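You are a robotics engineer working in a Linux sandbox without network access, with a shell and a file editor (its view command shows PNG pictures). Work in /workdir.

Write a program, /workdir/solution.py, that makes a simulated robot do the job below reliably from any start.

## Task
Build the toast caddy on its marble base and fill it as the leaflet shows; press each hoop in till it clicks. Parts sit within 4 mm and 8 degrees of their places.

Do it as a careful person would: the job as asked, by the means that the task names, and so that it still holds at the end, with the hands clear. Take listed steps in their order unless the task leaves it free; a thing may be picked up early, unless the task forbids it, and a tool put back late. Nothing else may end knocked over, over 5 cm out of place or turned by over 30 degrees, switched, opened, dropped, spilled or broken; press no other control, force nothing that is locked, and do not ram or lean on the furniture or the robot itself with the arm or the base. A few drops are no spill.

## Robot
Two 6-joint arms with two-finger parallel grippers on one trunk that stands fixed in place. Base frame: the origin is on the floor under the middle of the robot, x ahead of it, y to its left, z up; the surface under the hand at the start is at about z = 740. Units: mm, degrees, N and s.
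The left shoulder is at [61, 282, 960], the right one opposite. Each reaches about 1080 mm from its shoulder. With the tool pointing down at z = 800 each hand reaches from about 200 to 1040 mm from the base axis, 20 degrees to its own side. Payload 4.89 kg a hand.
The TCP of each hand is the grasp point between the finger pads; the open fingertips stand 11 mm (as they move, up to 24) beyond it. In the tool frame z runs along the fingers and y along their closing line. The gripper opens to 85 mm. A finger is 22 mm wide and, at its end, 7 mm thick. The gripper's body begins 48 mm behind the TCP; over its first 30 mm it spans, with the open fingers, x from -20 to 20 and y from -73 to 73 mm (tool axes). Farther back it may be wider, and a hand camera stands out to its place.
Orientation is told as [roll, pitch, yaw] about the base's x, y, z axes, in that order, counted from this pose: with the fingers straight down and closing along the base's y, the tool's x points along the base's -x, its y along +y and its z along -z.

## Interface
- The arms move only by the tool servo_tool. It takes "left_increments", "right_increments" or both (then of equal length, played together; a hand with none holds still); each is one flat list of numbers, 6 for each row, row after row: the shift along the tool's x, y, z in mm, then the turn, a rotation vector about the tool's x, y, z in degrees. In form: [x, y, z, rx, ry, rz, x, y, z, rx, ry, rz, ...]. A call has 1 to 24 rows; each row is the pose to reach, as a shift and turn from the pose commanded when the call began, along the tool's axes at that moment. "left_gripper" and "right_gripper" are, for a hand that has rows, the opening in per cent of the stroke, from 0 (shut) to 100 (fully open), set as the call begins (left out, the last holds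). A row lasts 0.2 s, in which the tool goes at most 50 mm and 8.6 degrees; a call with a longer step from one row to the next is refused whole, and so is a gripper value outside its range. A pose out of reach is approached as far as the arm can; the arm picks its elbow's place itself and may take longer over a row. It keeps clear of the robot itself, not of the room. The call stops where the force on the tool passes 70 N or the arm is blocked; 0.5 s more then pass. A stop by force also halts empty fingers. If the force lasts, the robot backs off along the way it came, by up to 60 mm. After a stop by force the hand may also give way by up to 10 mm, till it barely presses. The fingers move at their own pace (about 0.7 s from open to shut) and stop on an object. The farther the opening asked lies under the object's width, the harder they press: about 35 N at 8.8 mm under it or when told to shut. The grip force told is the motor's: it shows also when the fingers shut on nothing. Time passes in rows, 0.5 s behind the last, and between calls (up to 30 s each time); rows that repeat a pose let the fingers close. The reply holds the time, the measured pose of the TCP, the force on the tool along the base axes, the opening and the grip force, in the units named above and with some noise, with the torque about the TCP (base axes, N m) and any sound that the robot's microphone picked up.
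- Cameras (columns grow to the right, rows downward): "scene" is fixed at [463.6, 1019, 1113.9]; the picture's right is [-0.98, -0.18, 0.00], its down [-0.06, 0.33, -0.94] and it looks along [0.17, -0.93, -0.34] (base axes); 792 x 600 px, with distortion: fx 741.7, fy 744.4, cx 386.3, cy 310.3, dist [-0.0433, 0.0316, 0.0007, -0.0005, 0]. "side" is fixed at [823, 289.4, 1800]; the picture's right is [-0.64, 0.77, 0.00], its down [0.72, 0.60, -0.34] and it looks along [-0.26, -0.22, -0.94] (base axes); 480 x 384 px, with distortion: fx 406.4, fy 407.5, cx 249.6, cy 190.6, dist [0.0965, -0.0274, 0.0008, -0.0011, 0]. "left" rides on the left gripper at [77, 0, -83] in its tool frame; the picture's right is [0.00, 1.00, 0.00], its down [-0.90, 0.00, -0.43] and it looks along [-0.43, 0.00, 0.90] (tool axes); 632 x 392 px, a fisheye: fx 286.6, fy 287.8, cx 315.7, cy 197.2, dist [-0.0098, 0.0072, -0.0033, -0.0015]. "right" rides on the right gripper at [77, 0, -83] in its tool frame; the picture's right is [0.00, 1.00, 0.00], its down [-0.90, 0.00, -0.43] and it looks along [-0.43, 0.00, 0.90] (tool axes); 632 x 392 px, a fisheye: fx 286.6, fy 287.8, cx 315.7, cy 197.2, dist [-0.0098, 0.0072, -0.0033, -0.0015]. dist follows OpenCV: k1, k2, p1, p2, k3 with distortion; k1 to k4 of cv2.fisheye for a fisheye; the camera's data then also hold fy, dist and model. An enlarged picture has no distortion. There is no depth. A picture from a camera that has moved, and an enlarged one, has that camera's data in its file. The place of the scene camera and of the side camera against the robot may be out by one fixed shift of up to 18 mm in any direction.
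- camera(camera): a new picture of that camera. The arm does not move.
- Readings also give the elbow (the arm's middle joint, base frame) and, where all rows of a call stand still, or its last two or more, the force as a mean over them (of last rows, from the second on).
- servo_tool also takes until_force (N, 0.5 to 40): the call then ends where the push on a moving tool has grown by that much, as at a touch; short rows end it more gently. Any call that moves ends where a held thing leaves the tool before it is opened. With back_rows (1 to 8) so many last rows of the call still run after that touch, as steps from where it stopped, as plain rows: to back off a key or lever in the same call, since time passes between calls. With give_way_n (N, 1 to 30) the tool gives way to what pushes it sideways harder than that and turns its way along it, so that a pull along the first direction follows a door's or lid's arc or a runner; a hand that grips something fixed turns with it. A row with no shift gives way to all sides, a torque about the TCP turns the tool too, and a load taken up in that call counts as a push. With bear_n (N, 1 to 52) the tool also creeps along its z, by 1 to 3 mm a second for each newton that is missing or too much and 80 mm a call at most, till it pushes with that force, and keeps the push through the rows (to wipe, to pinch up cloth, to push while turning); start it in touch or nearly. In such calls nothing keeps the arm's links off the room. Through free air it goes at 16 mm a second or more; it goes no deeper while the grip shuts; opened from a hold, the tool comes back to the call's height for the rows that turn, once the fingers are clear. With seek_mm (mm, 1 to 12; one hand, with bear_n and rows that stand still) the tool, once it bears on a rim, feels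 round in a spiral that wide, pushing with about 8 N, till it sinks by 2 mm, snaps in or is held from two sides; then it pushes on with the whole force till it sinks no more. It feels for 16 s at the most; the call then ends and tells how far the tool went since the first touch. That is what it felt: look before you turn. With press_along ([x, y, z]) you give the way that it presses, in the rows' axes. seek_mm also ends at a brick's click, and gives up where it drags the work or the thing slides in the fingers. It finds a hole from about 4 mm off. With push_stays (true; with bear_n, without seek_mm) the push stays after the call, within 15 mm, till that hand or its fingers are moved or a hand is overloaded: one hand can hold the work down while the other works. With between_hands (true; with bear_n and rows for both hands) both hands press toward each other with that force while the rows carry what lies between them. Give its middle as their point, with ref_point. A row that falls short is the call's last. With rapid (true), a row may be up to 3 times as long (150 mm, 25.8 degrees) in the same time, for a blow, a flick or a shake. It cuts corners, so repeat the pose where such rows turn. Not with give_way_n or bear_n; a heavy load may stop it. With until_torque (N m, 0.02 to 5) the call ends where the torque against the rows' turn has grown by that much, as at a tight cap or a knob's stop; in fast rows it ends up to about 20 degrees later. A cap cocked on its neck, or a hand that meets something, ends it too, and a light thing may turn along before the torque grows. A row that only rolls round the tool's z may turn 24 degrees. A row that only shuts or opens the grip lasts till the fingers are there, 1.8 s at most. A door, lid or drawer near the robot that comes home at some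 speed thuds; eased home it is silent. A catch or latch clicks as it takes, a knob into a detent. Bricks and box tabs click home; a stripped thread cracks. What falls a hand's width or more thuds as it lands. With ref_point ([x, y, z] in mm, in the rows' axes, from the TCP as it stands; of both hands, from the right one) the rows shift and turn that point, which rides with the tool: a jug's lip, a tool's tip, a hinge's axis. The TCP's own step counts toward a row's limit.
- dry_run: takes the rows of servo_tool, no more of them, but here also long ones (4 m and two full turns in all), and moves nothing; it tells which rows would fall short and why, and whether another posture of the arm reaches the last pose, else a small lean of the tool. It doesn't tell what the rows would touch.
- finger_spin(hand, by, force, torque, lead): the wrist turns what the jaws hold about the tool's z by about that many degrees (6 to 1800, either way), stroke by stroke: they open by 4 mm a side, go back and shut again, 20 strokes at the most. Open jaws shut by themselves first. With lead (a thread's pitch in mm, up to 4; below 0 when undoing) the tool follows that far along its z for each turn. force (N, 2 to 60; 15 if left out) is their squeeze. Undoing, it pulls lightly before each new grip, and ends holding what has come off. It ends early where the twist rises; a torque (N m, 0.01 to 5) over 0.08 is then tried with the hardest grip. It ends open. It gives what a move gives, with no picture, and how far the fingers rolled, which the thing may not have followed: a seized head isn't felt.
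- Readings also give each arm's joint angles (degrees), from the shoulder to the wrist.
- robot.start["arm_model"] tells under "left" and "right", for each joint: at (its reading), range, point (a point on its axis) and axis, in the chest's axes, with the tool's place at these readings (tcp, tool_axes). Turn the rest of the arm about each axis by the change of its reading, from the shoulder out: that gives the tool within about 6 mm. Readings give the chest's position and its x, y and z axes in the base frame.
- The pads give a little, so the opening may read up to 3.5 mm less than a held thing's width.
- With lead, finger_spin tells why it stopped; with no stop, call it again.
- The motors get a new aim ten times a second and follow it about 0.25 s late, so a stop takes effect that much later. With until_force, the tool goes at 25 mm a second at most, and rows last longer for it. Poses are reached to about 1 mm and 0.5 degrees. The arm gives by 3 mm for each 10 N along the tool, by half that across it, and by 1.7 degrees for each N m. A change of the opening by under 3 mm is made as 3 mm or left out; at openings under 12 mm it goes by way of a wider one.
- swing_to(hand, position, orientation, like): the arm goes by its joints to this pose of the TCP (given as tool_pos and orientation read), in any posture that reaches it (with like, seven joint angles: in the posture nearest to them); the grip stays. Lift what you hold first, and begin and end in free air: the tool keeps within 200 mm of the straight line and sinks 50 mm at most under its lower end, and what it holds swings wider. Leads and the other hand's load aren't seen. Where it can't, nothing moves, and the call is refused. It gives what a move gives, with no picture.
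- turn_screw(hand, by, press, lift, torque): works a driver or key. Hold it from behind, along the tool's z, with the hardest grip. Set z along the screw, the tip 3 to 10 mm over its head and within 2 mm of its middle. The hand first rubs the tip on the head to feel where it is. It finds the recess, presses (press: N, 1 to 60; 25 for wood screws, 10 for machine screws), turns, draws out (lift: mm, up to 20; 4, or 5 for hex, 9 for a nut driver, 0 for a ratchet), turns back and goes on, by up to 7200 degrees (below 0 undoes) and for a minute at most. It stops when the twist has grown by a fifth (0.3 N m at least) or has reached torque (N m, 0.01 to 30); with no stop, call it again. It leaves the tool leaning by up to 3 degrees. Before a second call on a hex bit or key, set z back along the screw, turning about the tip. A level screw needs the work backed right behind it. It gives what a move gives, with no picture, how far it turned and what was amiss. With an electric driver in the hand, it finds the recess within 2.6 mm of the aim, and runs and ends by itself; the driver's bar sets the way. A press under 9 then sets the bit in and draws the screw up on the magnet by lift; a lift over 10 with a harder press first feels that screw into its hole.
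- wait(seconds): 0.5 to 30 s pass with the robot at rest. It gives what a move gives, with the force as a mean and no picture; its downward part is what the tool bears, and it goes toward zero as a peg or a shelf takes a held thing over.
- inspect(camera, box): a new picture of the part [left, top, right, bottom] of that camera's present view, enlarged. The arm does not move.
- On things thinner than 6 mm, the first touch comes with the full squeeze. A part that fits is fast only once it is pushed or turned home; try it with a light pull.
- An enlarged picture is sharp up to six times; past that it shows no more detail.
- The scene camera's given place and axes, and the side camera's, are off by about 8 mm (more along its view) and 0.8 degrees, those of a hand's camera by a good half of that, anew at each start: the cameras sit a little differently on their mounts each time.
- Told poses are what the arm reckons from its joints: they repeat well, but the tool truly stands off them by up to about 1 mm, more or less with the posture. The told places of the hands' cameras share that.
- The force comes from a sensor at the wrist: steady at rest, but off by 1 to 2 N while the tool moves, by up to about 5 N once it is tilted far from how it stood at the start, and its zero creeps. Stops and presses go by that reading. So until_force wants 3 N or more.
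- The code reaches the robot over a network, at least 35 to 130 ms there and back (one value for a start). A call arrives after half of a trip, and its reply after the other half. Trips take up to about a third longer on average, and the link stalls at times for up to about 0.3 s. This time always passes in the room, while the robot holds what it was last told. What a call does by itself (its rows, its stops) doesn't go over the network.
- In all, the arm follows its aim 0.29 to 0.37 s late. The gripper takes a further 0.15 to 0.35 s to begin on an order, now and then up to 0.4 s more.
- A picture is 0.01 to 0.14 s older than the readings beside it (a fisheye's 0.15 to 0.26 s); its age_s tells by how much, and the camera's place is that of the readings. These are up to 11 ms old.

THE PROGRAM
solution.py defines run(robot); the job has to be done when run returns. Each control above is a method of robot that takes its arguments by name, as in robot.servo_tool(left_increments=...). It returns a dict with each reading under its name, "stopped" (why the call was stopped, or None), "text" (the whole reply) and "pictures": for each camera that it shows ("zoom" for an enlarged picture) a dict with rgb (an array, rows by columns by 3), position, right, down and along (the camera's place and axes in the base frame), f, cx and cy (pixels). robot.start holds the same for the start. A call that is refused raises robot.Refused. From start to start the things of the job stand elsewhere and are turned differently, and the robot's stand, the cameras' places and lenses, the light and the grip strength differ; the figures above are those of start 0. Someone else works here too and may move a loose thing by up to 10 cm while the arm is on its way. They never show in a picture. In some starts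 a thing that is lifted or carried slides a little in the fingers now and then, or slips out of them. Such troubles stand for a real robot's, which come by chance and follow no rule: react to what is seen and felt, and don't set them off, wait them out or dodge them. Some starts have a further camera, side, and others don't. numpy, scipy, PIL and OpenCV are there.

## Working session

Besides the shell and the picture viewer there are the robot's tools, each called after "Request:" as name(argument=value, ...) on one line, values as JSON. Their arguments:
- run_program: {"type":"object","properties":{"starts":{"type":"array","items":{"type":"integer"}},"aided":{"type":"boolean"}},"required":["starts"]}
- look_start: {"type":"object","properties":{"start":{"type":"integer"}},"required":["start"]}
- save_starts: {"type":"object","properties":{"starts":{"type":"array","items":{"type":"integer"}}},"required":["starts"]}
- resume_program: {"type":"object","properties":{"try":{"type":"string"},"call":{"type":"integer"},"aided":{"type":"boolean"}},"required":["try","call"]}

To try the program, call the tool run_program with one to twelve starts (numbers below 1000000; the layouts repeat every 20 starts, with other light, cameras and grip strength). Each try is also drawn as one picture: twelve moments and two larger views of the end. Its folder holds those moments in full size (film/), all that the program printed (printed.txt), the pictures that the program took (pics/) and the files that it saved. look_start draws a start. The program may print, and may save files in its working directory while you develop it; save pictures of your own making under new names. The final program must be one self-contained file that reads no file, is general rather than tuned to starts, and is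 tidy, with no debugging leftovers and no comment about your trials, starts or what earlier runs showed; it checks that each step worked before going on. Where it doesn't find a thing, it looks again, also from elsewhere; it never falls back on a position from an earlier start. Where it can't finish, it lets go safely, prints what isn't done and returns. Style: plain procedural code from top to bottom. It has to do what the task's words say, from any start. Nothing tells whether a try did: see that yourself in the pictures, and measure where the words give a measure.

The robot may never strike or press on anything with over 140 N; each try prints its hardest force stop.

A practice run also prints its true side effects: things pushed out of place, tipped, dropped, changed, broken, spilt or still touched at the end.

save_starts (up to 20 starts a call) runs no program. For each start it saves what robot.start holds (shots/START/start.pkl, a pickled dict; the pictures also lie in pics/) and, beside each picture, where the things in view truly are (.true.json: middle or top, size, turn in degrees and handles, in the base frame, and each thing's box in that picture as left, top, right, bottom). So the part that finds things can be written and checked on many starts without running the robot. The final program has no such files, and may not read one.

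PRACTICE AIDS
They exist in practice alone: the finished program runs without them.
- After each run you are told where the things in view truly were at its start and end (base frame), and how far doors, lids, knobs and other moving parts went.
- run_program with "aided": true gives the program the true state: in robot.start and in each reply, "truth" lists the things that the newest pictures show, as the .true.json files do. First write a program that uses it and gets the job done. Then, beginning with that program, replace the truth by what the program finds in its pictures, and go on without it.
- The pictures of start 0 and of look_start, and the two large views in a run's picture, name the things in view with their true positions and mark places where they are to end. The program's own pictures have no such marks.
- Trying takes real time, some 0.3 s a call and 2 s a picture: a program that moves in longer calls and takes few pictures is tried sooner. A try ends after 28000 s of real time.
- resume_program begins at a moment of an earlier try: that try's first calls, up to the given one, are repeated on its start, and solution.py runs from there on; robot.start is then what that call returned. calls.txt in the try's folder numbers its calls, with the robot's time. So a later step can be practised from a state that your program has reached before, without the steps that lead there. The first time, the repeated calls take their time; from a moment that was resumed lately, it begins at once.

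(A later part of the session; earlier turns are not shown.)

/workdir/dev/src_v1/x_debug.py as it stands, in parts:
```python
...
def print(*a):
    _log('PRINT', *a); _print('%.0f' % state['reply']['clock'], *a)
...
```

Request:
run_program(starts=[212,213,214,215,216,217,218,219,226,227,228,229])

```text
start 212: the program ran to its end; ended at 511 s after 310 calls; force stops 0; side effects: none; picture: runs/043_start212/film.png
truly, at the start (base frame, mm): marble caddy base middle [569.0, -71.0, 751.0], turned 5.0 degrees; red jam pot middle [631.0, 96.0, 772.0], turned -161.0 degrees; blue butter pot middle [451.0, 26.0, 762.0], turned 129.0 degrees; toast triangle middle [575.0, -256.0, 788.0], turned 0.0 degrees; toast triangle middle [575.0, -322.0, 788.0], turned 0.0 degrees; toast triangle middle [575.0, -388.0, 788.0], turned 0.0 degrees; toast triangle middle [575.0, -454.0, 788.0], turned 0.0 degrees; copper hoop middle [534.0, 335.0, 783.0], turned 0.0 degrees; copper hoop middle [534.0, 285.0, 783.0], turned 0.0 degrees; copper hoop middle [534.0, 235.0, 783.0], turned 0.0 degrees; copper hoop middle [534.0, 185.0, 783.0], turned 0.0 degrees; copper hoop middle [534.0, 135.0, 783.0], turned 0.0 degrees; blue cooling board middle [594.0, -355.0, 759.0], turned -90.0 degrees; black parts board middle [594.0, 235.0, 752.0], turned -90.0 degrees; leaflet middle [858.0, -46.0, 873.0], turned -92.0 degrees; napkin middle [576.0, -620.0, 763.0], its own corners [[583.0, -635.0, 741.0], [639.0, -701.0, 745.0], [652.0, -629.0, 771.0], [457.0, -533.0, 743.0]], 23% lying open
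truly, at the end (base frame, mm): marble caddy base middle [569.0, -71.0, 751.0], turned 5.0 degrees; red jam pot middle [577.0, -155.0, 768.0], turned -64.0 degrees; blue butter pot middle [561.0, 11.0, 768.0], turned 46.0 degrees; toast triangle middle [566.0, -35.0, 800.0], turned 6.0 degrees; toast triangle middle [568.0, -60.0, 800.0], turned 5.0 degrees; toast triangle middle [569.0, -83.0, 800.0], turned 5.0 degrees; toast triangle middle [572.0, -108.0, 800.0], turned 6.0 degrees; copper hoop middle [573.0, -119.0, 779.0], turned 5.0 degrees; copper hoop middle [571.0, -95.0, 779.0], turned 6.0 degrees; copper hoop middle [569.0, -71.0, 779.0], turned 5.0 degrees; copper hoop middle [567.0, -48.0, 779.0], turned 5.0 degrees; copper hoop middle [565.0, -24.0, 779.0], turned 6.0 degrees; napkin middle [576.0, -620.0, 763.0], its own corners [[583.0, -635.0, 741.0], [639.0, -701.0, 745.0], [652.0, -629.0, 771.0], [457.0, -533.0, 743.0]], 23% lying open; blue cooling board middle [594.0, -355.0, 759.0], turned -90.0 degrees; black parts board middle [594.0, 235.0, 752.0], turned -90.0 degrees
The caddy is built and filled.

start 213: the program ran to its end; ended at 529 s after 330 calls; force stops 0; side effects: none; picture: runs/043_start213/film.png
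truly, at the start (base frame, mm): marble caddy base middle [697.0, 94.0, 751.0], turned -34.0 degrees; red jam pot middle [853.0, 376.0, 768.0], turned -51.0 degrees; blue butter pot middle [769.0, 391.0, 772.0], turned 87.0 degrees; toast triangle middle [653.0, -103.0, 788.0], turned -1.0 degrees; toast triangle middle [652.0, -169.0, 788.0], turned -1.0 degrees; toast triangle middle [651.0, -235.0, 788.0], turned -1.0 degrees; toast triangle middle [651.0, -301.0, 788.0], turned -1.0 degrees; copper hoop middle [626.0, 485.0, 783.0], turned 0.0 degrees; copper hoop middle [627.0, 435.0, 783.0], turned 0.0 degrees; copper hoop middle [627.0, 385.0, 783.0], turned 0.0 degrees; copper hoop middle [627.0, 335.0, 783.0], turned 0.0 degrees; copper hoop middle [627.0, 285.0, 783.0], turned 0.0 degrees; black parts board middle [687.0, 385.0, 752.0], turned -90.0 degrees; blue cooling board middle [671.0, -202.0, 759.0], turned -91.0 degrees
truly, at the end (base frame, mm): marble caddy base middle [696.0, 94.0, 751.0], turned -34.0 degrees; red jam pot middle [650.0, 25.0, 768.0], turned 20.0 degrees; blue butter pot middle [742.0, 163.0, 768.0], turned -33.0 degrees; toast triangle middle [715.0, 123.0, 800.0], turned -34.0 degrees; toast triangle middle [701.0, 103.0, 800.0], turned -34.0 degrees; toast triangle middle [689.0, 85.0, 800.0], turned -34.0 degrees; toast triangle middle [675.0, 64.0, 800.0], turned -34.0 degrees; copper hoop middle [669.0, 54.0, 779.0], turned -34.0 degrees; copper hoop middle [682.0, 74.0, 779.0], turned -34.0 degrees; copper hoop middle [696.0, 94.0, 779.0], turned -34.0 degrees; copper hoop middle [709.0, 114.0, 779.0], turned -34.0 degrees; copper hoop middle [722.0, 134.0, 779.0], turned -34.0 degrees; napkin middle [676.0, -470.0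, 763.0], its own corners [[683.0, -485.0, 741.0], [739.0, -551.0, 745.0], [752.0, -479.0, 771.0], [557.0, -383.0, 743.0]], 23% lying open; black parts board middle [687.0, 385.0, 752.0], turned -90.0 degrees
The caddy is built and filled.

start 214: the program ran to its end; ended at 574 s after 345 calls; force stops 0; side effects: none; picture: runs/043_start214/film.png
truly, at the start (base frame, mm): marble caddy base middle [744.0, 38.0, 751.0], turned 4.0 degrees; red jam pot middle [795.0, 456.0, 772.0], turned -157.0 degrees; blue butter pot middle [804.0, 240.0, 772.0], turned -145.0 degrees; toast triangle middle [725.0, -156.0, 788.0], turned 0.0 degrees; toast triangle middle [725.0, -222.0, 788.0], turned 0.0 degrees; toast triangle middle [725.0, -288.0, 788.0], turned 0.0 degrees; toast triangle middle [725.0, -354.0, 788.0], turned 0.0 degrees; copper hoop middle [678.0, 429.0, 783.0], turned 0.0 degrees; copper hoop middle [678.0, 379.0, 783.0], turned 0.0 degrees; copper hoop middle [678.0, 329.0, 783.0], turned 0.0 degrees; copper hoop middle [678.0, 279.0, 783.0], turned 0.0 degrees; copper hoop middle [677.0, 229.0, 783.0], turned 0.0 degrees; blue cooling board middle [744.0, -255.0, 759.0], turned -90.0 degrees; napkin middle [727.0, -520.0, 763.0], its own corners [[733.0, -535.0, 741.0], [790.0, -601.0, 745.0], [802.0, -529.0, 771.0], [607.0, -433.0, 743.0]], 23% lying open; black parts board middle [738.0, 329.0, 752.0], turned -90.0 degrees
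truly, at the end (base frame, mm): marble caddy base middle [744.0, 38.0, 751.0], turned 4.0 degrees; red jam pot middle [749.0, -45.0, 768.0], turned -61.0 degrees; blue butter pot middle [738.0, 121.0, 768.0], turned 31.0 degrees; toast triangle middle [741.0, 74.0, 800.0], turned 4.0 degrees; toast triangle middle [742.0, 49.0, 800.0], turned 4.0 degrees; toast triangle middle [744.0, 26.0, 800.0], turned 4.0 degrees; toast triangle middle [745.0, 2.0, 800.0], turned 4.0 degrees; copper hoop middle [747.0, -10.0, 779.0], turned 4.0 degrees; copper hoop middle [745.0, 14.0, 779.0], turned 4.0 degrees; copper hoop middle [744.0, 38.0, 779.0], turned 4.0 degrees; copper hoop middle [742.0, 62.0, 779.0], turned 4.0 degrees; copper hoop middle [740.0, 85.0, 779.0], turned 4.0 degrees; napkin middle [727.0, -520.0, 763.0], its own corners [[733.0, -535.0, 741.0], [790.0, -601.0, 745.0], [802.0, -529.0, 771.0], [607.0, -433.0, 743.0]], 23% lying open; black parts board middle [738.0, 329.0, 752.0], turned -90.0 degrees
butter pot: the pot slipped out of the fingers
The caddy is built and filled.

start 215: the program ran to its end; ended at 532 s after 331 calls; force stops 0; side effects: none; picture: runs/043_start215/film.png
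truly, at the start (base frame, mm): marble caddy base middle [704.0, 95.0, 751.0], turned -6.0 degrees; red jam pot middle [567.0, 354.0, 768.0], turned 168.0 degrees; blue butter pot middle [851.0, 145.0, 762.0], turned -79.0 degrees; toast triangle middle [725.0, -106.0, 788.0], turned 0.0 degrees; toast triangle middle [725.0, -172.0, 788.0], turned 0.0 degrees; toast triangle middle [725.0, -238.0, 788.0], turned 0.0 degrees; toast triangle middle [725.0, -304.0, 788.0], turned 0.0 degrees; copper hoop middle [665.0, 488.0, 783.0], turned 3.0 degrees; copper hoop middle [668.0, 439.0, 783.0], turned 3.0 degrees; copper hoop middle [671.0, 389.0, 783.0], turned 3.0 degrees; copper hoop middle [674.0, 339.0, 783.0], turned 3.0 degrees; copper hoop middle [677.0, 289.0, 783.0], turned 4.0 degrees; blue cooling board middle [744.0, -205.0, 759.0], turned -90.0 degrees; black parts board middle [731.0, 392.0, 752.0], turned -87.0 degrees; napkin middle [726.0, -470.0, 763.0], its own corners [[733.0, -485.0, 741.0], [789.0, -551.0, 745.0], [802.0, -479.0, 771.0], [607.0, -383.0, 743.0]], 23% lying open
truly, at the end (base frame, mm): marble caddy base middle [704.0, 95.0, 751.0], turned -6.0 degrees; red jam pot middle [694.0, 13.0, 768.0], turned -104.0 degrees; blue butter pot middle [713.0, 178.0, 768.0], turned -175.0 degrees; toast triangle middle [708.0, 130.0, 800.0], turned -6.0 degrees; toast triangle middle [705.0, 108.0, 800.0], turned -6.0 degrees; toast triangle middle [702.0, 83.0, 800.0], turned -6.0 degrees; toast triangle middle [700.0, 59.0, 800.0], turned -6.0 degrees; copper hoop middle [699.0, 47.0, 779.0], turned -7.0 degrees; copper hoop middle [701.0, 71.0, 779.0], turned -6.0 degrees; copper hoop middle [704.0, 95.0, 779.0], turned -6.0 degrees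; copper hoop middle [706.0, 119.0, 779.0], turned -7.0 degrees; copper hoop middle [709.0, 143.0, 779.0], turned -7.0 degrees; napkin middle [726.0, -470.0, 763.0], its own corners [[733.0, -485.0, 741.0], [789.0, -551.0, 745.0], [802.0, -479.0, 771.0], [607.0, -383.0, 743.0]], 23% lying open; black parts board middle [731.0, 392.0, 752.0], turned -87.0 degrees
hoop 1: the hoop does not go in
The caddy is built and filled.

start 216: the program ran to its end; ended at 533 s after 327 calls; force stops 0; side effects: none; picture: runs/043_start216/film.png
truly, at the start (base frame, mm): marble caddy base middle [648.0, 95.0, 751.0], turned 4.0 degrees; red jam pot middle [665.0, 581.0, 767.0], turned 67.0 degrees; blue butter pot middle [744.0, 506.0, 772.0], turned 43.0 degrees; toast triangle middle [650.0, -90.0, 788.0], turned 1.0 degrees; toast triangle middle [652.0, -156.0, 788.0], turned 1.0 degrees; toast triangle middle [653.0, -222.0, 788.0], turned 1.0 degrees; toast triangle middle [654.0, -288.0, 788.0], turned 1.0 degrees; copper hoop middle [629.0, 514.0, 783.0], turned -1.0 degrees; copper hoop middle [627.0, 464.0, 783.0], turned -1.0 degrees; copper hoop middle [626.0, 414.0, 783.0], turned -1.0 degrees; copper hoop middle [625.0, 364.0, 783.0], turned -1.0 degrees; copper hoop middle [624.0, 314.0, 783.0], turned -1.0 degrees; black parts board middle [686.0, 413.0, 752.0], turned -91.0 degrees; blue cooling board middle [671.0, -189.0, 759.0], turned -89.0 degrees; leaflet middle [957.0, 74.0, 873.0], turned -92.0 degrees
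truly, at the end (base frame, mm): marble caddy base middle [647.0, 94.0, 751.0], turned 4.0 degrees; red jam pot middle [653.0, 12.0, 768.0], turned 159.0 degrees; blue butter pot middle [642.0, 177.0, 768.0], turned -40.0 degrees; toast triangle middle [644.0, 130.0, 800.0], turned 4.0 degrees; toast triangle middle [647.0, 105.0, 800.0], turned 4.0 degrees; toast triangle middle [648.0, 82.0, 800.0], turned 4.0 degrees; toast triangle middle [650.0, 59.0, 800.0], turned 4.0 degrees; copper hoop middle [651.0, 47.0, 779.0], turned 3.0 degrees; copper hoop middle [649.0, 71.0, 779.0], turned 4.0 degrees; copper hoop middle [647.0, 94.0, 779.0], turned 3.0 degrees; copper hoop middle [646.0, 118.0, 779.0], turned 4.0 degrees; copper hoop middle [644.0, 142.0, 779.0], turned 4.0 degrees; napkin middle [676.0, -470.0, 763.0], its own corners [[683.0, -485.0, 741.0], [739.0, -551.0, 745.0], [752.0, -479.0, 771.0], [557.0, -383.0, 743.0]], 23% lying open; black parts board middle [686.0, 413.0, 752.0], turned -91.0 degrees
The caddy is built and filled.

start 217: the program ran to its end; ended at 525 s after 328 calls; force stops 0; side effects: none; picture: runs/043_start217/film.png
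truly, at the start (base frame, mm): marble caddy base middle [615.0, 51.0, 751.0], turned -2.0 degrees; red jam pot middle [729.0, 424.0, 772.0], turned 32.0 degrees; blue butter pot middle [715.0, 149.0, 762.0], turned 5.0 degrees; toast triangle middle [605.0, -153.0, 788.0], turned 1.0 degrees; toast triangle middle [607.0, -219.0, 788.0], turned 1.0 degrees; toast triangle middle [608.0, -285.0, 788.0], turned 1.0 degrees; toast triangle middle [610.0, -351.0, 788.0], turned 1.0 degrees; copper hoop middle [584.0, 435.0, 783.0], turned 0.0 degrees; copper hoop middle [584.0, 385.0, 783.0], turned 0.0 degrees; copper hoop middle [584.0, 335.0, 783.0], turned 0.0 degrees; copper hoop middle [584.0, 285.0, 783.0], turned 0.0 degrees; copper hoop middle [584.0, 235.0, 783.0], turned 0.0 degrees; blue cooling board middle [626.0, -252.0, 759.0], turned -89.0 degrees; napkin middle [627.0, -520.0, 763.0], its own corners [[633.0, -535.0, 741.0], [690.0, -601.0, 745.0], [702.0, -529.0, 771.0], [507.0, -433.0, 743.0]], 23% lying open; black parts board middle [644.0, 335.0, 752.0], turned -90.0 degrees
truly, at the end (base frame, mm): marble caddy base middle [616.0, 51.0, 751.0], turned -2.0 degrees; red jam pot middle [613.0, -32.0, 768.0], turned 118.0 degrees; blue butter pot middle [618.0, 134.0, 768.0], turned -119.0 degrees; toast triangle middle [616.0, 87.0, 800.0], turned -2.0 degrees; toast triangle middle [616.0, 62.0, 800.0], turned -2.0 degrees; toast triangle middle [614.0, 40.0, 800.0], turned -2.0 degrees; toast triangle middle [612.0, 15.0, 800.0], turned -2.0 degrees; copper hoop middle [614.0, 3.0, 779.0], turned -2.0 degrees; copper hoop middle [615.0, 27.0, 779.0], turned -2.0 degrees; copper hoop middle [616.0, 51.0, 779.0], turned -1.0 degrees; copper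 hoop middle [616.0, 75.0, 779.0], turned -1.0 degrees; copper hoop middle [617.0, 99.0, 779.0], turned -2.0 degrees; napkin middle [627.0, -520.0, 763.0], its own corners [[633.0, -535.0, 741.0], [690.0, -601.0, 745.0], [702.0, -529.0, 771.0], [507.0, -433.0, 743.0]], 23% lying open; black parts board middle [644.0, 335.0, 752.0], turned -90.0 degrees; blue cooling board middle [626.0, -252.0, 759.0], turned -89.0 degrees
The caddy is built and filled.

start 218: the program ran to its end; ended at 511 s after 315 calls; force stops 0; side effects: none; picture: runs/043_start218/film.png
truly, at the start (base frame, mm): marble caddy base middle [625.0, 76.0, 751.0], turned -3.0 degrees; red jam pot middle [650.0, 543.0, 767.0], turned -86.0 degrees; blue butter pot middle [736.0, 150.0, 762.0], turned -88.0 degrees; toast triangle middle [625.0, -106.0, 788.0], turned 0.0 degrees; toast triangle middle [625.0, -172.0, 788.0], turned 0.0 degrees; toast triangle middle [625.0, -238.0, 788.0], turned 0.0 degrees; toast triangle middle [625.0, -304.0, 788.0], turned 0.0 degrees; copper hoop middle [576.0, 476.0, 783.0], turned -2.0 degrees; copper hoop middle [574.0, 426.0, 783.0], turned -2.0 degrees; copper hoop middle [573.0, 376.0, 783.0], turned -2.0 degrees; copper hoop middle [572.0, 326.0, 783.0], turned -2.0 degrees; copper hoop middle [570.0, 276.0, 783.0], turned -2.0 degrees; blue cooling board middle [644.0, -205.0, 759.0], turned -90.0 degrees; napkin middle [626.0, -470.0, 763.0], its own corners [[633.0, -485.0, 741.0], [689.0, -551.0, 745.0], [702.0, -479.0, 771.0], [507.0, -383.0, 743.0]], 23% lying open; black parts board middle [633.0, 374.0, 752.0], turned -92.0 degrees
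truly, at the end (base frame, mm): marble caddy base middle [625.0, 76.0, 751.0], turned -3.0 degrees; red jam pot middle [622.0, -7.0, 768.0], turned 6.0 degrees; blue butter pot middle [629.0, 159.0, 768.0], turned -180.0 degrees; toast triangle middle [625.0, 112.0, 800.0], turned -3.0 degrees; toast triangle middle [624.0, 88.0, 800.0], turned -3.0 degrees; toast triangle middle [623.0, 66.0, 800.0], turned -3.0 degrees; toast triangle middle [623.0, 41.0, 800.0], turned -3.0 degrees; copper hoop middle [623.0, 28.0, 779.0], turned -3.0 degrees; copper hoop middle [624.0, 52.0, 779.0], turned -2.0 degrees; copper hoop middle [625.0, 76.0, 779.0], turned -2.0 degrees; copper hoop middle [626.0, 100.0, 779.0], turned -2.0 degrees; copper hoop middle [627.0, 124.0, 779.0], turned -2.0 degrees; napkin middle [626.0, -470.0, 763.0], its own corners [[633.0, -485.0, 741.0], [689.0, -551.0, 745.0], [702.0, -479.0, 771.0], [507.0, -383.0, 743.0]], 23% lying open; black parts board middle [633.0, 374.0, 752.0], turned -92.0 degrees; blue cooling board middle [644.0, -205.0, 759.0], turned -90.0 degrees
The caddy is built and filled.

start 219: the program ran to its end; ended at 544 s after 338 calls; force stops 0; side effects: none; picture: runs/043_start219/film.png
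truly, at the start (base frame, mm): marble caddy base middle [573.0, -63.0, 751.0], turned 9.0 degrees; red jam pot middle [685.0, -159.0, 762.0], turned 77.0 degrees; blue butter pot middle [716.0, 261.0, 772.0], turned 38.0 degrees; toast triangle middle [575.0, -256.0, 788.0], turned 0.0 degrees; toast triangle middle [575.0, -322.0, 788.0], turned 0.0 degrees; toast triangle middle [575.0, -388.0, 788.0], turned 0.0 degrees; toast triangle middle [575.0, -454.0, 788.0], turned 0.0 degrees; copper hoop middle [526.0, 328.0, 783.0], turned 1.0 degrees; copper hoop middle [527.0, 278.0, 783.0], turned 1.0 degrees; copper hoop middle [528.0, 228.0, 783.0], turned 1.0 degrees; copper hoop middle [529.0, 178.0, 783.0], turned 1.0 degrees; copper hoop middle [531.0, 128.0, 783.0], turned 1.0 degrees; blue cooling board middle [594.0, -355.0, 759.0], turned -90.0 degrees; black parts board middle [588.0, 229.0, 752.0], turned -89.0 degrees; napkin middle [576.0, -620.0, 763.0], its own corners [[583.0, -635.0, 741.0], [639.0, -701.0, 745.0], [652.0, -629.0, 771.0], [457.0, -533.0, 743.0]], 23% lying open; leaflet middle [862.0, -48.0, 873.0], turned -88.0 degrees
truly, at the end (base frame, mm): marble caddy base middle [573.0, -63.0, 751.0], turned 9.0 degrees; red jam pot middle [586.0, -145.0, 768.0], turned 178.0 degrees; blue butter pot middle [560.0, 19.0, 768.0], turned -43.0 degrees; toast triangle middle [566.0, -29.0, 800.0], turned 10.0 degrees; toast triangle middle [569.0, -51.0, 800.0], turned 10.0 degrees; toast triangle middle [573.0, -76.0, 800.0], turned 10.0 degrees; toast triangle middle [576.0, -99.0, 800.0], turned 9.0 degrees; copper hoop middle [581.0, -111.0, 779.0], turned 9.0 degrees; copper hoop middle [577.0, -87.0, 779.0], turned 9.0 degrees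; copper hoop middle [573.0, -63.0, 779.0], turned 9.0 degrees; copper hoop middle [569.0, -40.0, 779.0], turned 9.0 degrees; copper hoop middle [565.0, -16.0, 779.0], turned 9.0 degrees; napkin middle [576.0, -620.0, 763.0], its own corners [[583.0, -635.0, 741.0], [639.0, -701.0, 745.0], [652.0, -629.0, 771.0], [457.0, -533.0, 743.0]], 23% lying open; blue cooling board middle [594.0, -355.0, 759.0], turned -90.0 degrees; black parts board middle [588.0, 229.0, 752.0], turned -89.0 degrees
slice 2: the toast does not sit in its place
The caddy is built and filled.

start 226: the program ran to its end; ended at 560 s after 334 calls; force stops 0; side effects: none; picture: runs/043_start226/film.png
truly, at the start (base frame, mm): marble caddy base middle [644.0, -2.0, 751.0], turned 7.0 degrees; red jam pot middle [697.0, 245.0, 772.0], turned 61.0 degrees; blue butter pot middle [705.0, 413.0, 772.0], turned 84.0 degrees; toast triangle middle [596.0, -202.0, 788.0], turned 4.0 degrees; toast triangle middle [601.0, -268.0, 788.0], turned 4.0 degrees; toast triangle middle [606.0, -334.0, 788.0], turned 4.0 degrees; toast triangle middle [611.0, -399.0, 788.0], turned 4.0 degrees; copper hoop middle [584.0, 385.0, 783.0], turned 0.0 degrees; copper hoop middle [584.0, 335.0, 783.0], turned 0.0 degrees; copper hoop middle [584.0, 285.0, 783.0], turned 0.0 degrees; copper hoop middle [584.0, 235.0, 783.0], turned 0.0 degrees; copper hoop middle [584.0, 185.0, 783.0], turned 0.0 degrees; black parts board middle [644.0, 285.0, 752.0], turned -90.0 degrees; blue cooling board middle [623.0, -299.0, 759.0], turned -86.0 degrees; napkin middle [626.0, -570.0, 763.0], its own corners [[633.0, -585.0, 741.0], [689.0, -651.0, 745.0], [702.0, -579.0, 771.0], [507.0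, -483.0, 743.0]], 23% lying open; leaflet middle [896.0, -10.0, 873.0], turned -90.0 degrees
truly, at the end (base frame, mm): marble caddy base middle [644.0, -2.0, 751.0], turned 7.0 degrees; red jam pot middle [654.0, -85.0, 768.0], turned 160.0 degrees; blue butter pot middle [634.0, 80.0, 768.0], turned 7.0 degrees; toast triangle middle [641.0, 33.0, 800.0], turned 8.0 degrees; toast triangle middle [643.0, 9.0, 800.0], turned 7.0 degrees; toast triangle middle [646.0, -14.0, 800.0], turned 7.0 degrees; toast triangle middle [649.0, -38.0, 800.0], turned 7.0 degrees; copper hoop middle [650.0, -50.0, 779.0], turned 7.0 degrees; copper hoop middle [647.0, -26.0, 779.0], turned 7.0 degrees; copper hoop middle [644.0, -2.0, 779.0], turned 7.0 degrees; copper hoop middle [642.0, 22.0, 779.0], turned 7.0 degrees; copper hoop middle [639.0, 46.0, 779.0], turned 7.0 degrees; napkin middle [626.0, -570.0, 763.0], its own corners [[633.0, -585.0, 741.0], [689.0, -651.0, 745.0], [702.0, -579.0, 771.0], [507.0, -483.0, 743.0]], 23% lying open; blue cooling board middle [623.0, -299.0, 759.0], turned -86.0 degrees; black parts board middle [644.0, 285.0, 752.0], turned -90.0 degrees
butter pot: the pot is not where it was
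The caddy is built and filled.

start 227: the program ran to its end; ended at 519 s after 319 calls; force stops 0; side effects: none; picture: runs/043_start227/film.png
truly, at the start (base frame, mm): marble caddy base middle [675.0, 38.0, 751.0], turned 8.0 degrees; red jam pot middle [720.0, 389.0, 772.0], turned 104.0 degrees; blue butter pot middle [600.0, 519.0, 762.0], turned -23.0 degrees; toast triangle middle [675.0, -156.0, 788.0], turned 0.0 degrees; toast triangle middle [675.0, -222.0, 788.0], turned 0.0 degrees; toast triangle middle [675.0, -288.0, 788.0], turned 0.0 degrees; toast triangle middle [675.0, -354.0, 788.0], turned 0.0 degrees; copper hoop middle [634.0, 435.0, 783.0], turned 0.0 degrees; copper hoop middle [634.0, 385.0, 783.0], turned 0.0 degrees; copper hoop middle [634.0, 335.0, 783.0], turned 0.0 degrees; copper hoop middle [634.0, 285.0, 783.0], turned 0.0 degrees; copper hoop middle [634.0, 235.0, 783.0], turned 0.0 degrees; blue cooling board middle [694.0, -255.0, 759.0], turned -90.0 degrees; black parts board middle [694.0, 335.0, 752.0], turned -90.0 degrees; napkin middle [677.0, -520.0, 763.0], its own corners [[683.0, -535.0, 741.0], [740.0, -601.0, 745.0], [752.0, -529.0, 771.0], [557.0, -433.0, 743.0]], 23% lying open
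truly, at the end (base frame, mm): marble caddy base middle [675.0, 38.0, 751.0], turned 8.0 degrees; red jam pot middle [687.0, -45.0, 768.0], turned -154.0 degrees; blue butter pot middle [663.0, 120.0, 768.0], turned -104.0 degrees; toast triangle middle [669.0, 73.0, 800.0], turned 8.0 degrees; toast triangle middle [672.0, 50.0, 800.0], turned 8.0 degrees; toast triangle middle [675.0, 27.0, 800.0], turned 8.0 degrees; toast triangle middle [679.0, 2.0, 800.0], turned 8.0 degrees; copper hoop middle [682.0, -10.0, 779.0], turned 8.0 degrees; copper hoop middle [679.0, 14.0, 779.0], turned 9.0 degrees; copper hoop middle [675.0, 38.0, 779.0], turned 8.0 degrees; copper hoop middle [672.0, 61.0, 779.0], turned 8.0 degrees; copper hoop middle [668.0, 85.0, 779.0], turned 9.0 degrees; napkin middle [677.0, -520.0, 763.0], its own corners [[683.0, -535.0, 741.0], [740.0, -601.0, 745.0], [752.0, -529.0, 771.0], [557.0, -433.0, 743.0]], 23% lying open; black parts board middle [694.0, 335.0, 752.0], turned -90.0 degrees; blue cooling board middle [694.0, -255.0, 759.0], turned -90.0 degrees
The caddy is built and filled.

start 228: the program ran to its end; ended at 520 s after 315 calls; force stops 0; side effects: none; picture: runs/043_start228/film.png
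truly, at the start (base frame, mm): marble caddy base middle [578.0, 147.0, 751.0], turned -8.0 degrees; red jam pot middle [465.0, 259.0, 762.0], turned -28.0 degrees; blue butter pot middle [463.0, 535.0, 772.0], turned 177.0 degrees; toast triangle middle [560.0, -59.0, 788.0], turned 0.0 degrees; toast triangle middle [560.0, -125.0, 788.0], turned 0.0 degrees; toast triangle middle [559.0, -191.0, 788.0], turned 0.0 degrees; toast triangle middle [559.0, -257.0, 788.0], turned 0.0 degrees; copper hoop middle [534.0, 535.0, 783.0], turned 0.0 degrees; copper hoop middle [534.0, 485.0, 783.0], turned 0.0 degrees; copper hoop middle [534.0, 435.0, 783.0], turned 0.0 degrees; copper hoop middle [534.0, 385.0, 783.0], turned 0.0 degrees; copper hoop middle [534.0, 335.0, 783.0], turned 0.0 degrees; black parts board middle [594.0, 435.0, 752.0], turned -90.0 degrees; blue cooling board middle [579.0, -158.0, 759.0], turned -90.0 degrees; leaflet middle [856.0, 137.0, 873.0], turned -91.0 degrees; napkin middle [576.0, -420.0, 763.0], its own corners [[583.0, -435.0, 741.0], [639.0, -501.0, 745.0], [652.0, -429.0, 771.0], [457.0, -333.0, 743.0]], 23% lying open
truly, at the end (base frame, mm): marble caddy base middle [578.0, 146.0, 751.0], turned -8.0 degrees; red jam pot middle [566.0, 64.0, 768.0], turned 54.0 degrees; blue butter pot middle [589.0, 229.0, 768.0], turned 82.0 degrees; toast triangle middle [583.0, 182.0, 800.0], turned -8.0 degrees; toast triangle middle [580.0, 159.0, 800.0], turned -8.0 degrees; toast triangle middle [576.0, 134.0, 800.0], turned -8.0 degrees; toast triangle middle [572.0, 112.0, 800.0], turned -8.0 degrees; copper hoop middle [571.0, 99.0, 779.0], turned -8.0 degrees; copper hoop middle [575.0, 123.0, 779.0], turned -8.0 degrees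; copper hoop middle [578.0, 146.0, 779.0], turned -8.0 degrees; copper hoop middle [581.0, 170.0, 779.0], turned -8.0 degrees; copper hoop middle [585.0, 194.0, 779.0], turned -8.0 degrees; napkin middle [576.0, -420.0, 763.0], its own corners [[583.0, -435.0, 741.0], [639.0, -501.0, 745.0], [652.0, -429.0, 771.0], [457.0, -333.0, 743.0]], 23% lying open; black parts board middle [594.0, 435.0, 752.0], turned -90.0 degrees
The caddy is built and filled.

start 229: the program ran to its end; ended at 521 s after 330 calls; force stops 0; side effects: none; picture: runs/043_start229/film.png
truly, at the start (base frame, mm): marble caddy base middle [598.0, 51.0, 751.0], turned -18.0 degrees; red jam pot middle [759.0, 23.0, 762.0], turned 3.0 degrees; blue butter pot middle [446.0, 405.0, 762.0], turned -95.0 degrees; toast triangle middle [625.0, -156.0, 788.0], turned 0.0 degrees; toast triangle middle [625.0, -222.0, 788.0], turned 0.0 degrees; toast triangle middle [625.0, -288.0, 788.0], turned 0.0 degrees; toast triangle middle [625.0, -354.0, 788.0], turned 0.0 degrees; copper hoop middle [582.0, 465.0, 783.0], turned -2.0 degrees; copper hoop middle [580.0, 415.0, 783.0], turned -2.0 degrees; copper hoop middle [578.0, 365.0, 783.0], turned -2.0 degrees; copper hoop middle [576.0, 315.0, 783.0], turned -2.0 degrees; copper hoop middle [574.0, 265.0, 783.0], turned -2.0 degrees; black parts board middle [638.0, 363.0, 752.0], turned -92.0 degrees; blue cooling board middle [644.0, -255.0, 759.0], turned -90.0 degrees; leaflet middle [900.0, 56.0, 873.0], turned -90.0 degrees; napkin middle [626.0, -520.0, 763.0], its own corners [[633.0, -535.0, 741.0], [689.0, -601.0, 745.0], [702.0, -529.0, 771.0], [507.0, -433.0, 743.0]], 23% lying open
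truly, at the end (base frame, mm): marble caddy base middle [597.0, 51.0, 751.0], turned -18.0 degrees; red jam pot middle [572.0, -29.0, 768.0], turned 76.0 degrees; blue butter pot middle [623.0, 130.0, 768.0], turned -117.0 degrees; toast triangle middle [608.0, 85.0, 800.0], turned -19.0 degrees; toast triangle middle [601.0, 63.0, 800.0], turned -19.0 degrees; toast triangle middle [593.0, 40.0, 800.0], turned -18.0 degrees; toast triangle middle [584.0, 18.0, 800.0], turned -18.0 degrees; copper hoop middle [582.0, 5.0, 779.0], turned -18.0 degrees; copper hoop middle [590.0, 28.0, 779.0], turned -18.0 degrees; copper hoop middle [597.0, 51.0, 779.0], turned -18.0 degrees; copper hoop middle [604.0, 74.0, 779.0], turned -17.0 degrees; copper hoop middle [612.0, 96.0, 779.0], turned -18.0 degrees; napkin middle [626.0, -520.0, 763.0], its own corners [[633.0, -535.0, 741.0], [689.0, -601.0, 745.0], [702.0, -529.0, 771.0], [507.0, -433.0, 743.0]], 23% lying open; black parts board middle [638.0, 363.0, 752.0], turned -92.0 degrees; blue cooling board middle [644.0, -255.0, 759.0], turned -90.0 degrees
The caddy is built and filled.
```

```bash
cd /workdir && cmp solution.py dev/final_v2.py && cmp solution.py runs/043_start229/solution.py && echo same && python3 - <<'E'
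import numpy as np
# start: base x y yaw | jam | butter | 4 slices x y yaw | 5 hoops x y yaw   (heights read 768 / 800 / 779 in every try)
D={
212:"569 -71 5|577 -155|561 11|566 -35 6 568 -60 5 569 -83 5 572 -108 6|573 -119 5 571 -95 6 569 -71 5 567 -48 5 565 -24 6",
213:"696 94 -34|650 25|742 163|715 123 -34 701 103 -34 689 85 -34 675 64 -34|669 54 -34 682 74 -34 696 94 -34 709 114 -34 722 134 -34",
214:"744 38 4|749 -45|738 121|741 74 4 742 49 4 744 26 4 745 2 4|747 -10 4 745 14 4 744 38 4 742 62 4 740 85 4",
215:"704 95 -6|694 13|713 178|708 130 -6 705 108 -6 702 83 -6 700 59 -6|699 47 -7 701 71 -6 704 95 -6 706 119 -7 709 143 -7",
216:"647 94 4|653 12|642 177|644 130 4 647 105 4 648 82 4 650 59 4|651 47 3 649 71 4 647 94 3 646 118 4 644 142 4",
217:"616 51 -2|613 -32|618 134|616 87 -2 616 62 -2 614 40 -2 612 15 -2|614 3 -2 615 27 -2 616 51 -1 616 75 -1 617 99 -2",
218:"625 76 -3|622 -7|629 159|625 112 -3 624 88 -3 623 66 -3 623 41 -3|623 28 -3 624 52 -2 625 76 -2 626 100 -2 627 124 -2",
219:"573 -63 9|586 -145|560 19|566 -29 10 569 -51 10 573 -76 10 576 -99 9|581 -111 9 577 -87 9 573 -63 9 569 -40 9 565 -16 9",
226:"644 -2 7|654 -85|634 80|641 33 8 643 9 7 646 -14 7 649 -38 7|650 -50 7 647 -26 7 644 -2 7 642 22 7 639 46 7",
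227:"675 38 8|687 -45|663 120|669 73 8 672 50 8 675 27 8 679 2 8|682 -10 8 679 14 9 675 38 8 672 61 8 668 85 9",
228:"578 146 -8|566 64|589 229|583 182 -8 580 159 -8 576 134 -8 572 112 -8|571 99 -8 575 123 -8 578 146 -8 581 170 -8 585 194 -8",
229:"597 51 -18|572 -29|623 130|608 85 -19 601 63 -19 593 40 -18 584 18 -18|582 5 -18 590 28 -18 597 51 -18 604 74 -17 612 96 -18",
200:"669 97 -4|664 14|676 179|672 133 -5 671 109 -5 668 86 -4 666 62 -5|666 49 -4 668 73 -4 669 97 -5 671 120 -4 673 144 -4",
201:"653 -17 2|656 -100|650 65|651 20 3 652 -4 2 653 -30 2 654 -52 2|655 -65 2 654 -41 2 653 -17 2 652 7 1 651 31 2",
202:"585 -72 2|587 -155|583 11|584 -35 1 584 -59 1 585 -83 1 586 -107 1|586 -120 2 586 -96 1 585 -72 2 585 -48 2 584 -24 1",
203:"568 26 0|568 -57|569 108|568 62 -1 568 38 -1 569 14 -1 567 -9 -1|568 -22 -1 568 2 0 568 26 0 569 50 0 569 74 0",
204:"645 -5 11|661 -86|630 78|638 29 10 642 7 11 646 -16 11 651 -40 10|654 -52 10 649 -28 10 645 -5 10 640 19 10 636 42 10",
205:"648 -54 -2|645 -138|650 28|649 -18 -2 646 -41 -2 645 -66 -2 645 -89 -2|646 -102 -2 647 -78 -2 648 -54 -2 648 -31 -3 649 -7 -3",
206:"643 -2 7|654 -85|634 81|629 33 6 641 10 7 644 -13 7 646 -37 7|649 -50 6 646 -26 7 643 -2 7 640 22 6 638 46 7",
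207:"675 37 8|687 -45|663 119|670 73 9 673 49 9 677 26 9 680 2 9|682 -10 8 679 14 8 675 37 8 672 61 9 668 85 8",
208:"578 147 -8|566 65|588 229|582 183 -8 578 159 -8 574 136 -8 571 112 -8|571 99 -8 574 123 -7 578 147 -8 581 171 -8 584 194 -7",
209:"597 51 -18|572 -28|623 130|608 84 -18 601 62 -18 593 40 -18 586 18 -18|582 5 -18 590 28 -18 597 51 -18 605 73 -18 612 96 -18",
210:"717 132 -6|709 49|726 215|721 167 -6 719 144 -6 716 120 -6 714 97 -6|712 85 -6 715 109 -7 717 132 -6 720 156 -7 722 180 -6",
211:"695 59 15|716 -21|674 140|686 94 15 692 70 15 699 47 16 705 25 15|707 13 15 701 36 15 695 59 15 689 82 15 682 106 15"}
for s,t in D.items():
    b,j,u,T,H=[np.array(x.split(),float) for x in t.split('|')]; a=np.radians(b[2]); y=np.array([-np.sin(a),np.cos(a)]); T=T.reshape(4,3); H=H.reshape(5,3)
    d=lambda P,ys:np.linalg.norm(np.array(P)[:,:2]-b[:2]-np.outer(ys,y),axis=1).max()
    print(s,'pots %.1f toast %.1f hoops %.1f mm, turn %.0f deg'%(d([j,u],[-83,83]),d(T,[36,12,-12,-36]),d(H,[-48,-24,0,24,48]),abs(np.r_[T[:,2],H[:,2]]-b[2]).max()))
E
python3 - <<'E'
from PIL import Image, ImageDraw
import glob
im=Image.new('RGB',(1600,1200))
for i,r in enumerate(sorted(glob.glob('/workdir/runs/043_*'))):
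    a=Image.open(sorted(glob.glob(r+'/pics/*_zoom.png'))[-1]).convert('RGB'); a.thumbnail((400,400)); im.paste(a,(i%4*400,i//4*400)); ImageDraw.Draw(im).text((i%4*400+4,i//4*400+4),r[-3:],fill='yellow')
im.save('/workdir/v/a.png')
E
```

```text
same
212 pots 1.5 toast 1.1 hoops 0.9 mm, turn 1 deg
213 pots 0.5 toast 2.0 hoops 0.9 mm, turn 0 deg
214 pots 0.8 toast 1.5 hoops 1.1 mm, turn 0 deg
215 pots 1.4 toast 1.1 hoops 0.5 mm, turn 1 deg
216 pots 0.8 toast 1.3 hoops 1.1 mm, turn 1 deg
217 pots 0.9 toast 2.7 hoops 0.8 mm, turn 1 deg
218 pots 1.3 toast 2.4 hoops 0.5 mm, turn 1 deg
219 pots 0.0 toast 2.7 hoops 0.8 mm, turn 1 deg
226 pots 0.6 toast 1.6 hoops 0.9 mm, turn 1 deg
227 pots 0.9 toast 1.9 hoops 0.8 mm, turn 1 deg
228 pots 1.0 toast 1.9 hoops 0.8 mm, turn 0 deg
229 pots 1.2 toast 2.2 hoops 0.7 mm, turn 1 deg
200 pots 1.4 toast 1.2 hoops 1.1 mm, turn 1 deg
201 pots 1.0 toast 1.3 hoops 0.3 mm, turn 1 deg
202 pots 0.9 toast 1.2 hoops 0.8 mm, turn 1 deg
203 pots 1.4 toast 1.4 hoops 1.0 mm, turn 1 deg
204 pots 1.7 toast 1.5 hoops 0.8 mm, turn 1 deg
205 pots 1.3 toast 2.6 hoops 1.3 mm, turn 1 deg
206 pots 1.3 toast 9.6 hoops 0.9 mm, turn 1 deg
207 pots 0.5 toast 0.9 hoops 1.0 mm, turn 1 deg
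208 pots 1.6 toast 2.5 hoops 0.9 mm, turn 1 deg
209 pots 0.7 toast 1.2 hoops 1.0 mm, turn 0 deg
210 pots 0.8 toast 1.1 hoops 1.0 mm, turn 1 deg
211 pots 1.0 toast 1.0 hoops 0.9 mm, turn 1 deg
```

View /workdir/v/a.png

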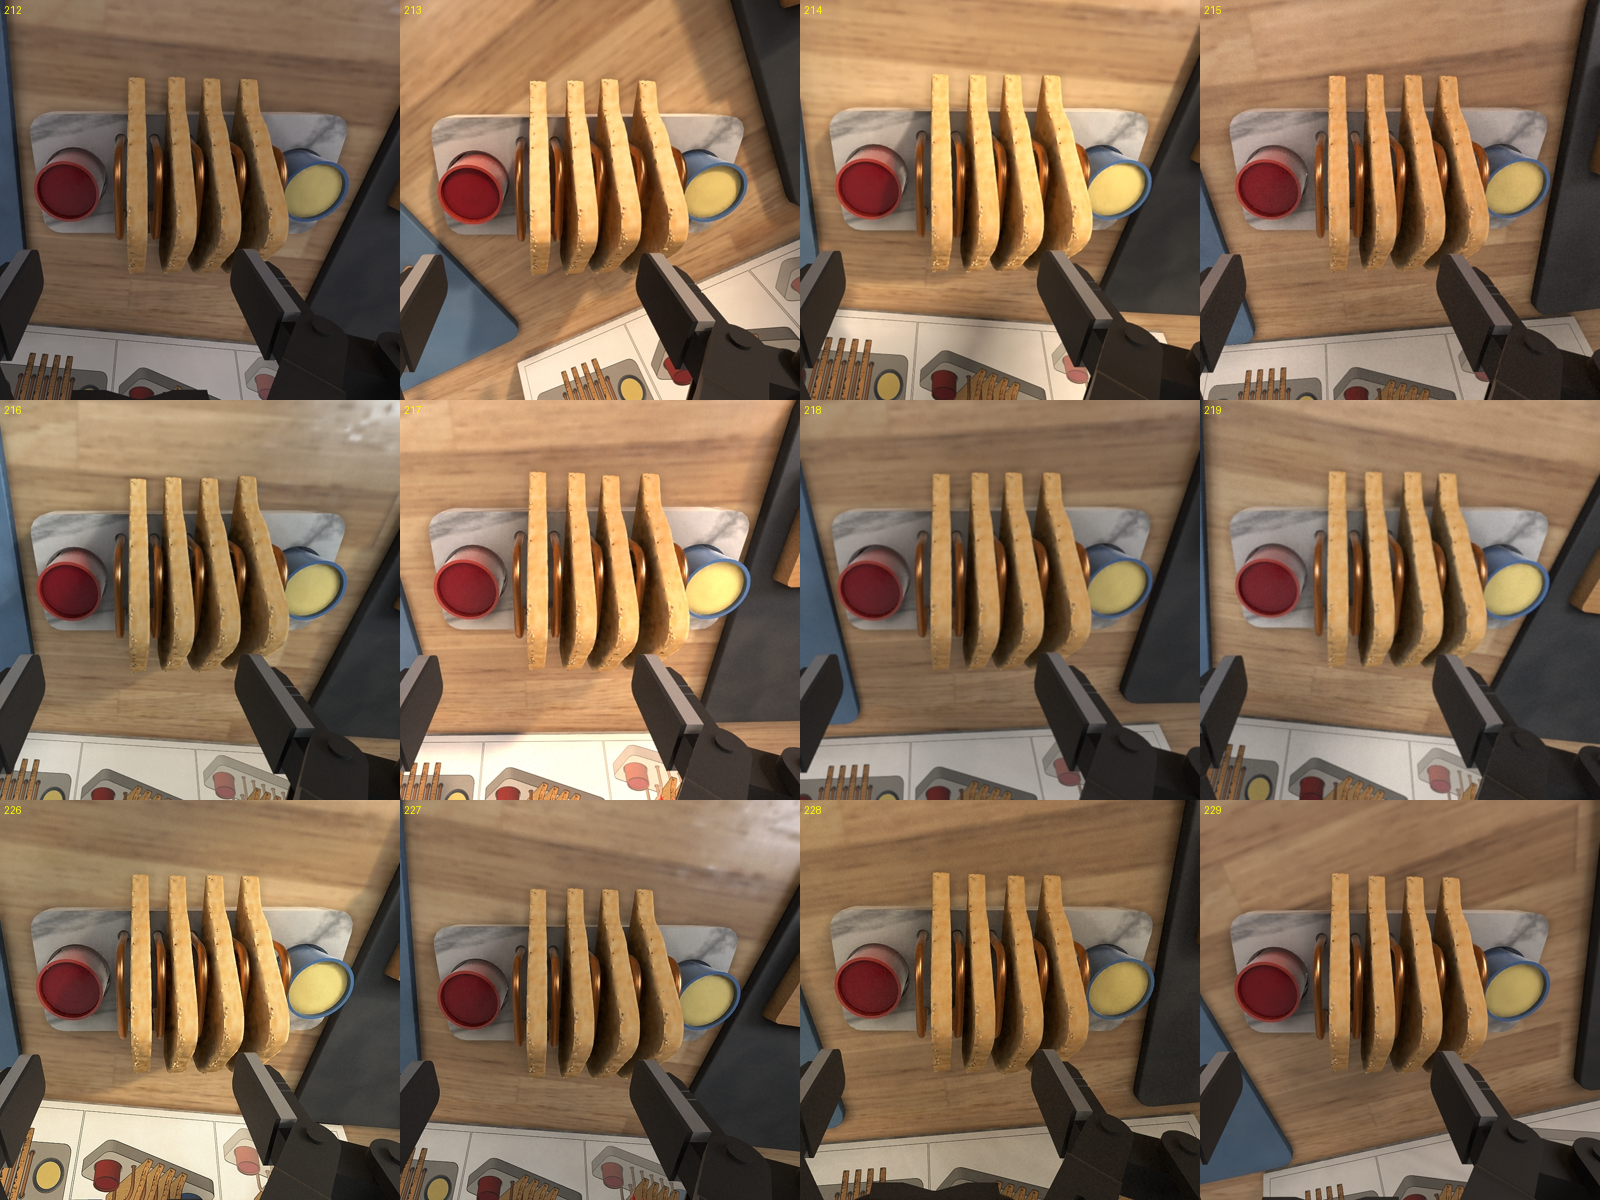

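```bash
cd /workdir && cmp solution.py dev/final_v2.py && echo identical && python3 -m py_compile solution.py && echo compiles && wc -l solution.py && grep -nE "open\(|truth|imwrite|pickle|np\.load|np\.save" solution.py | head
```

```text
identical
compiles
1789 solution.py
```

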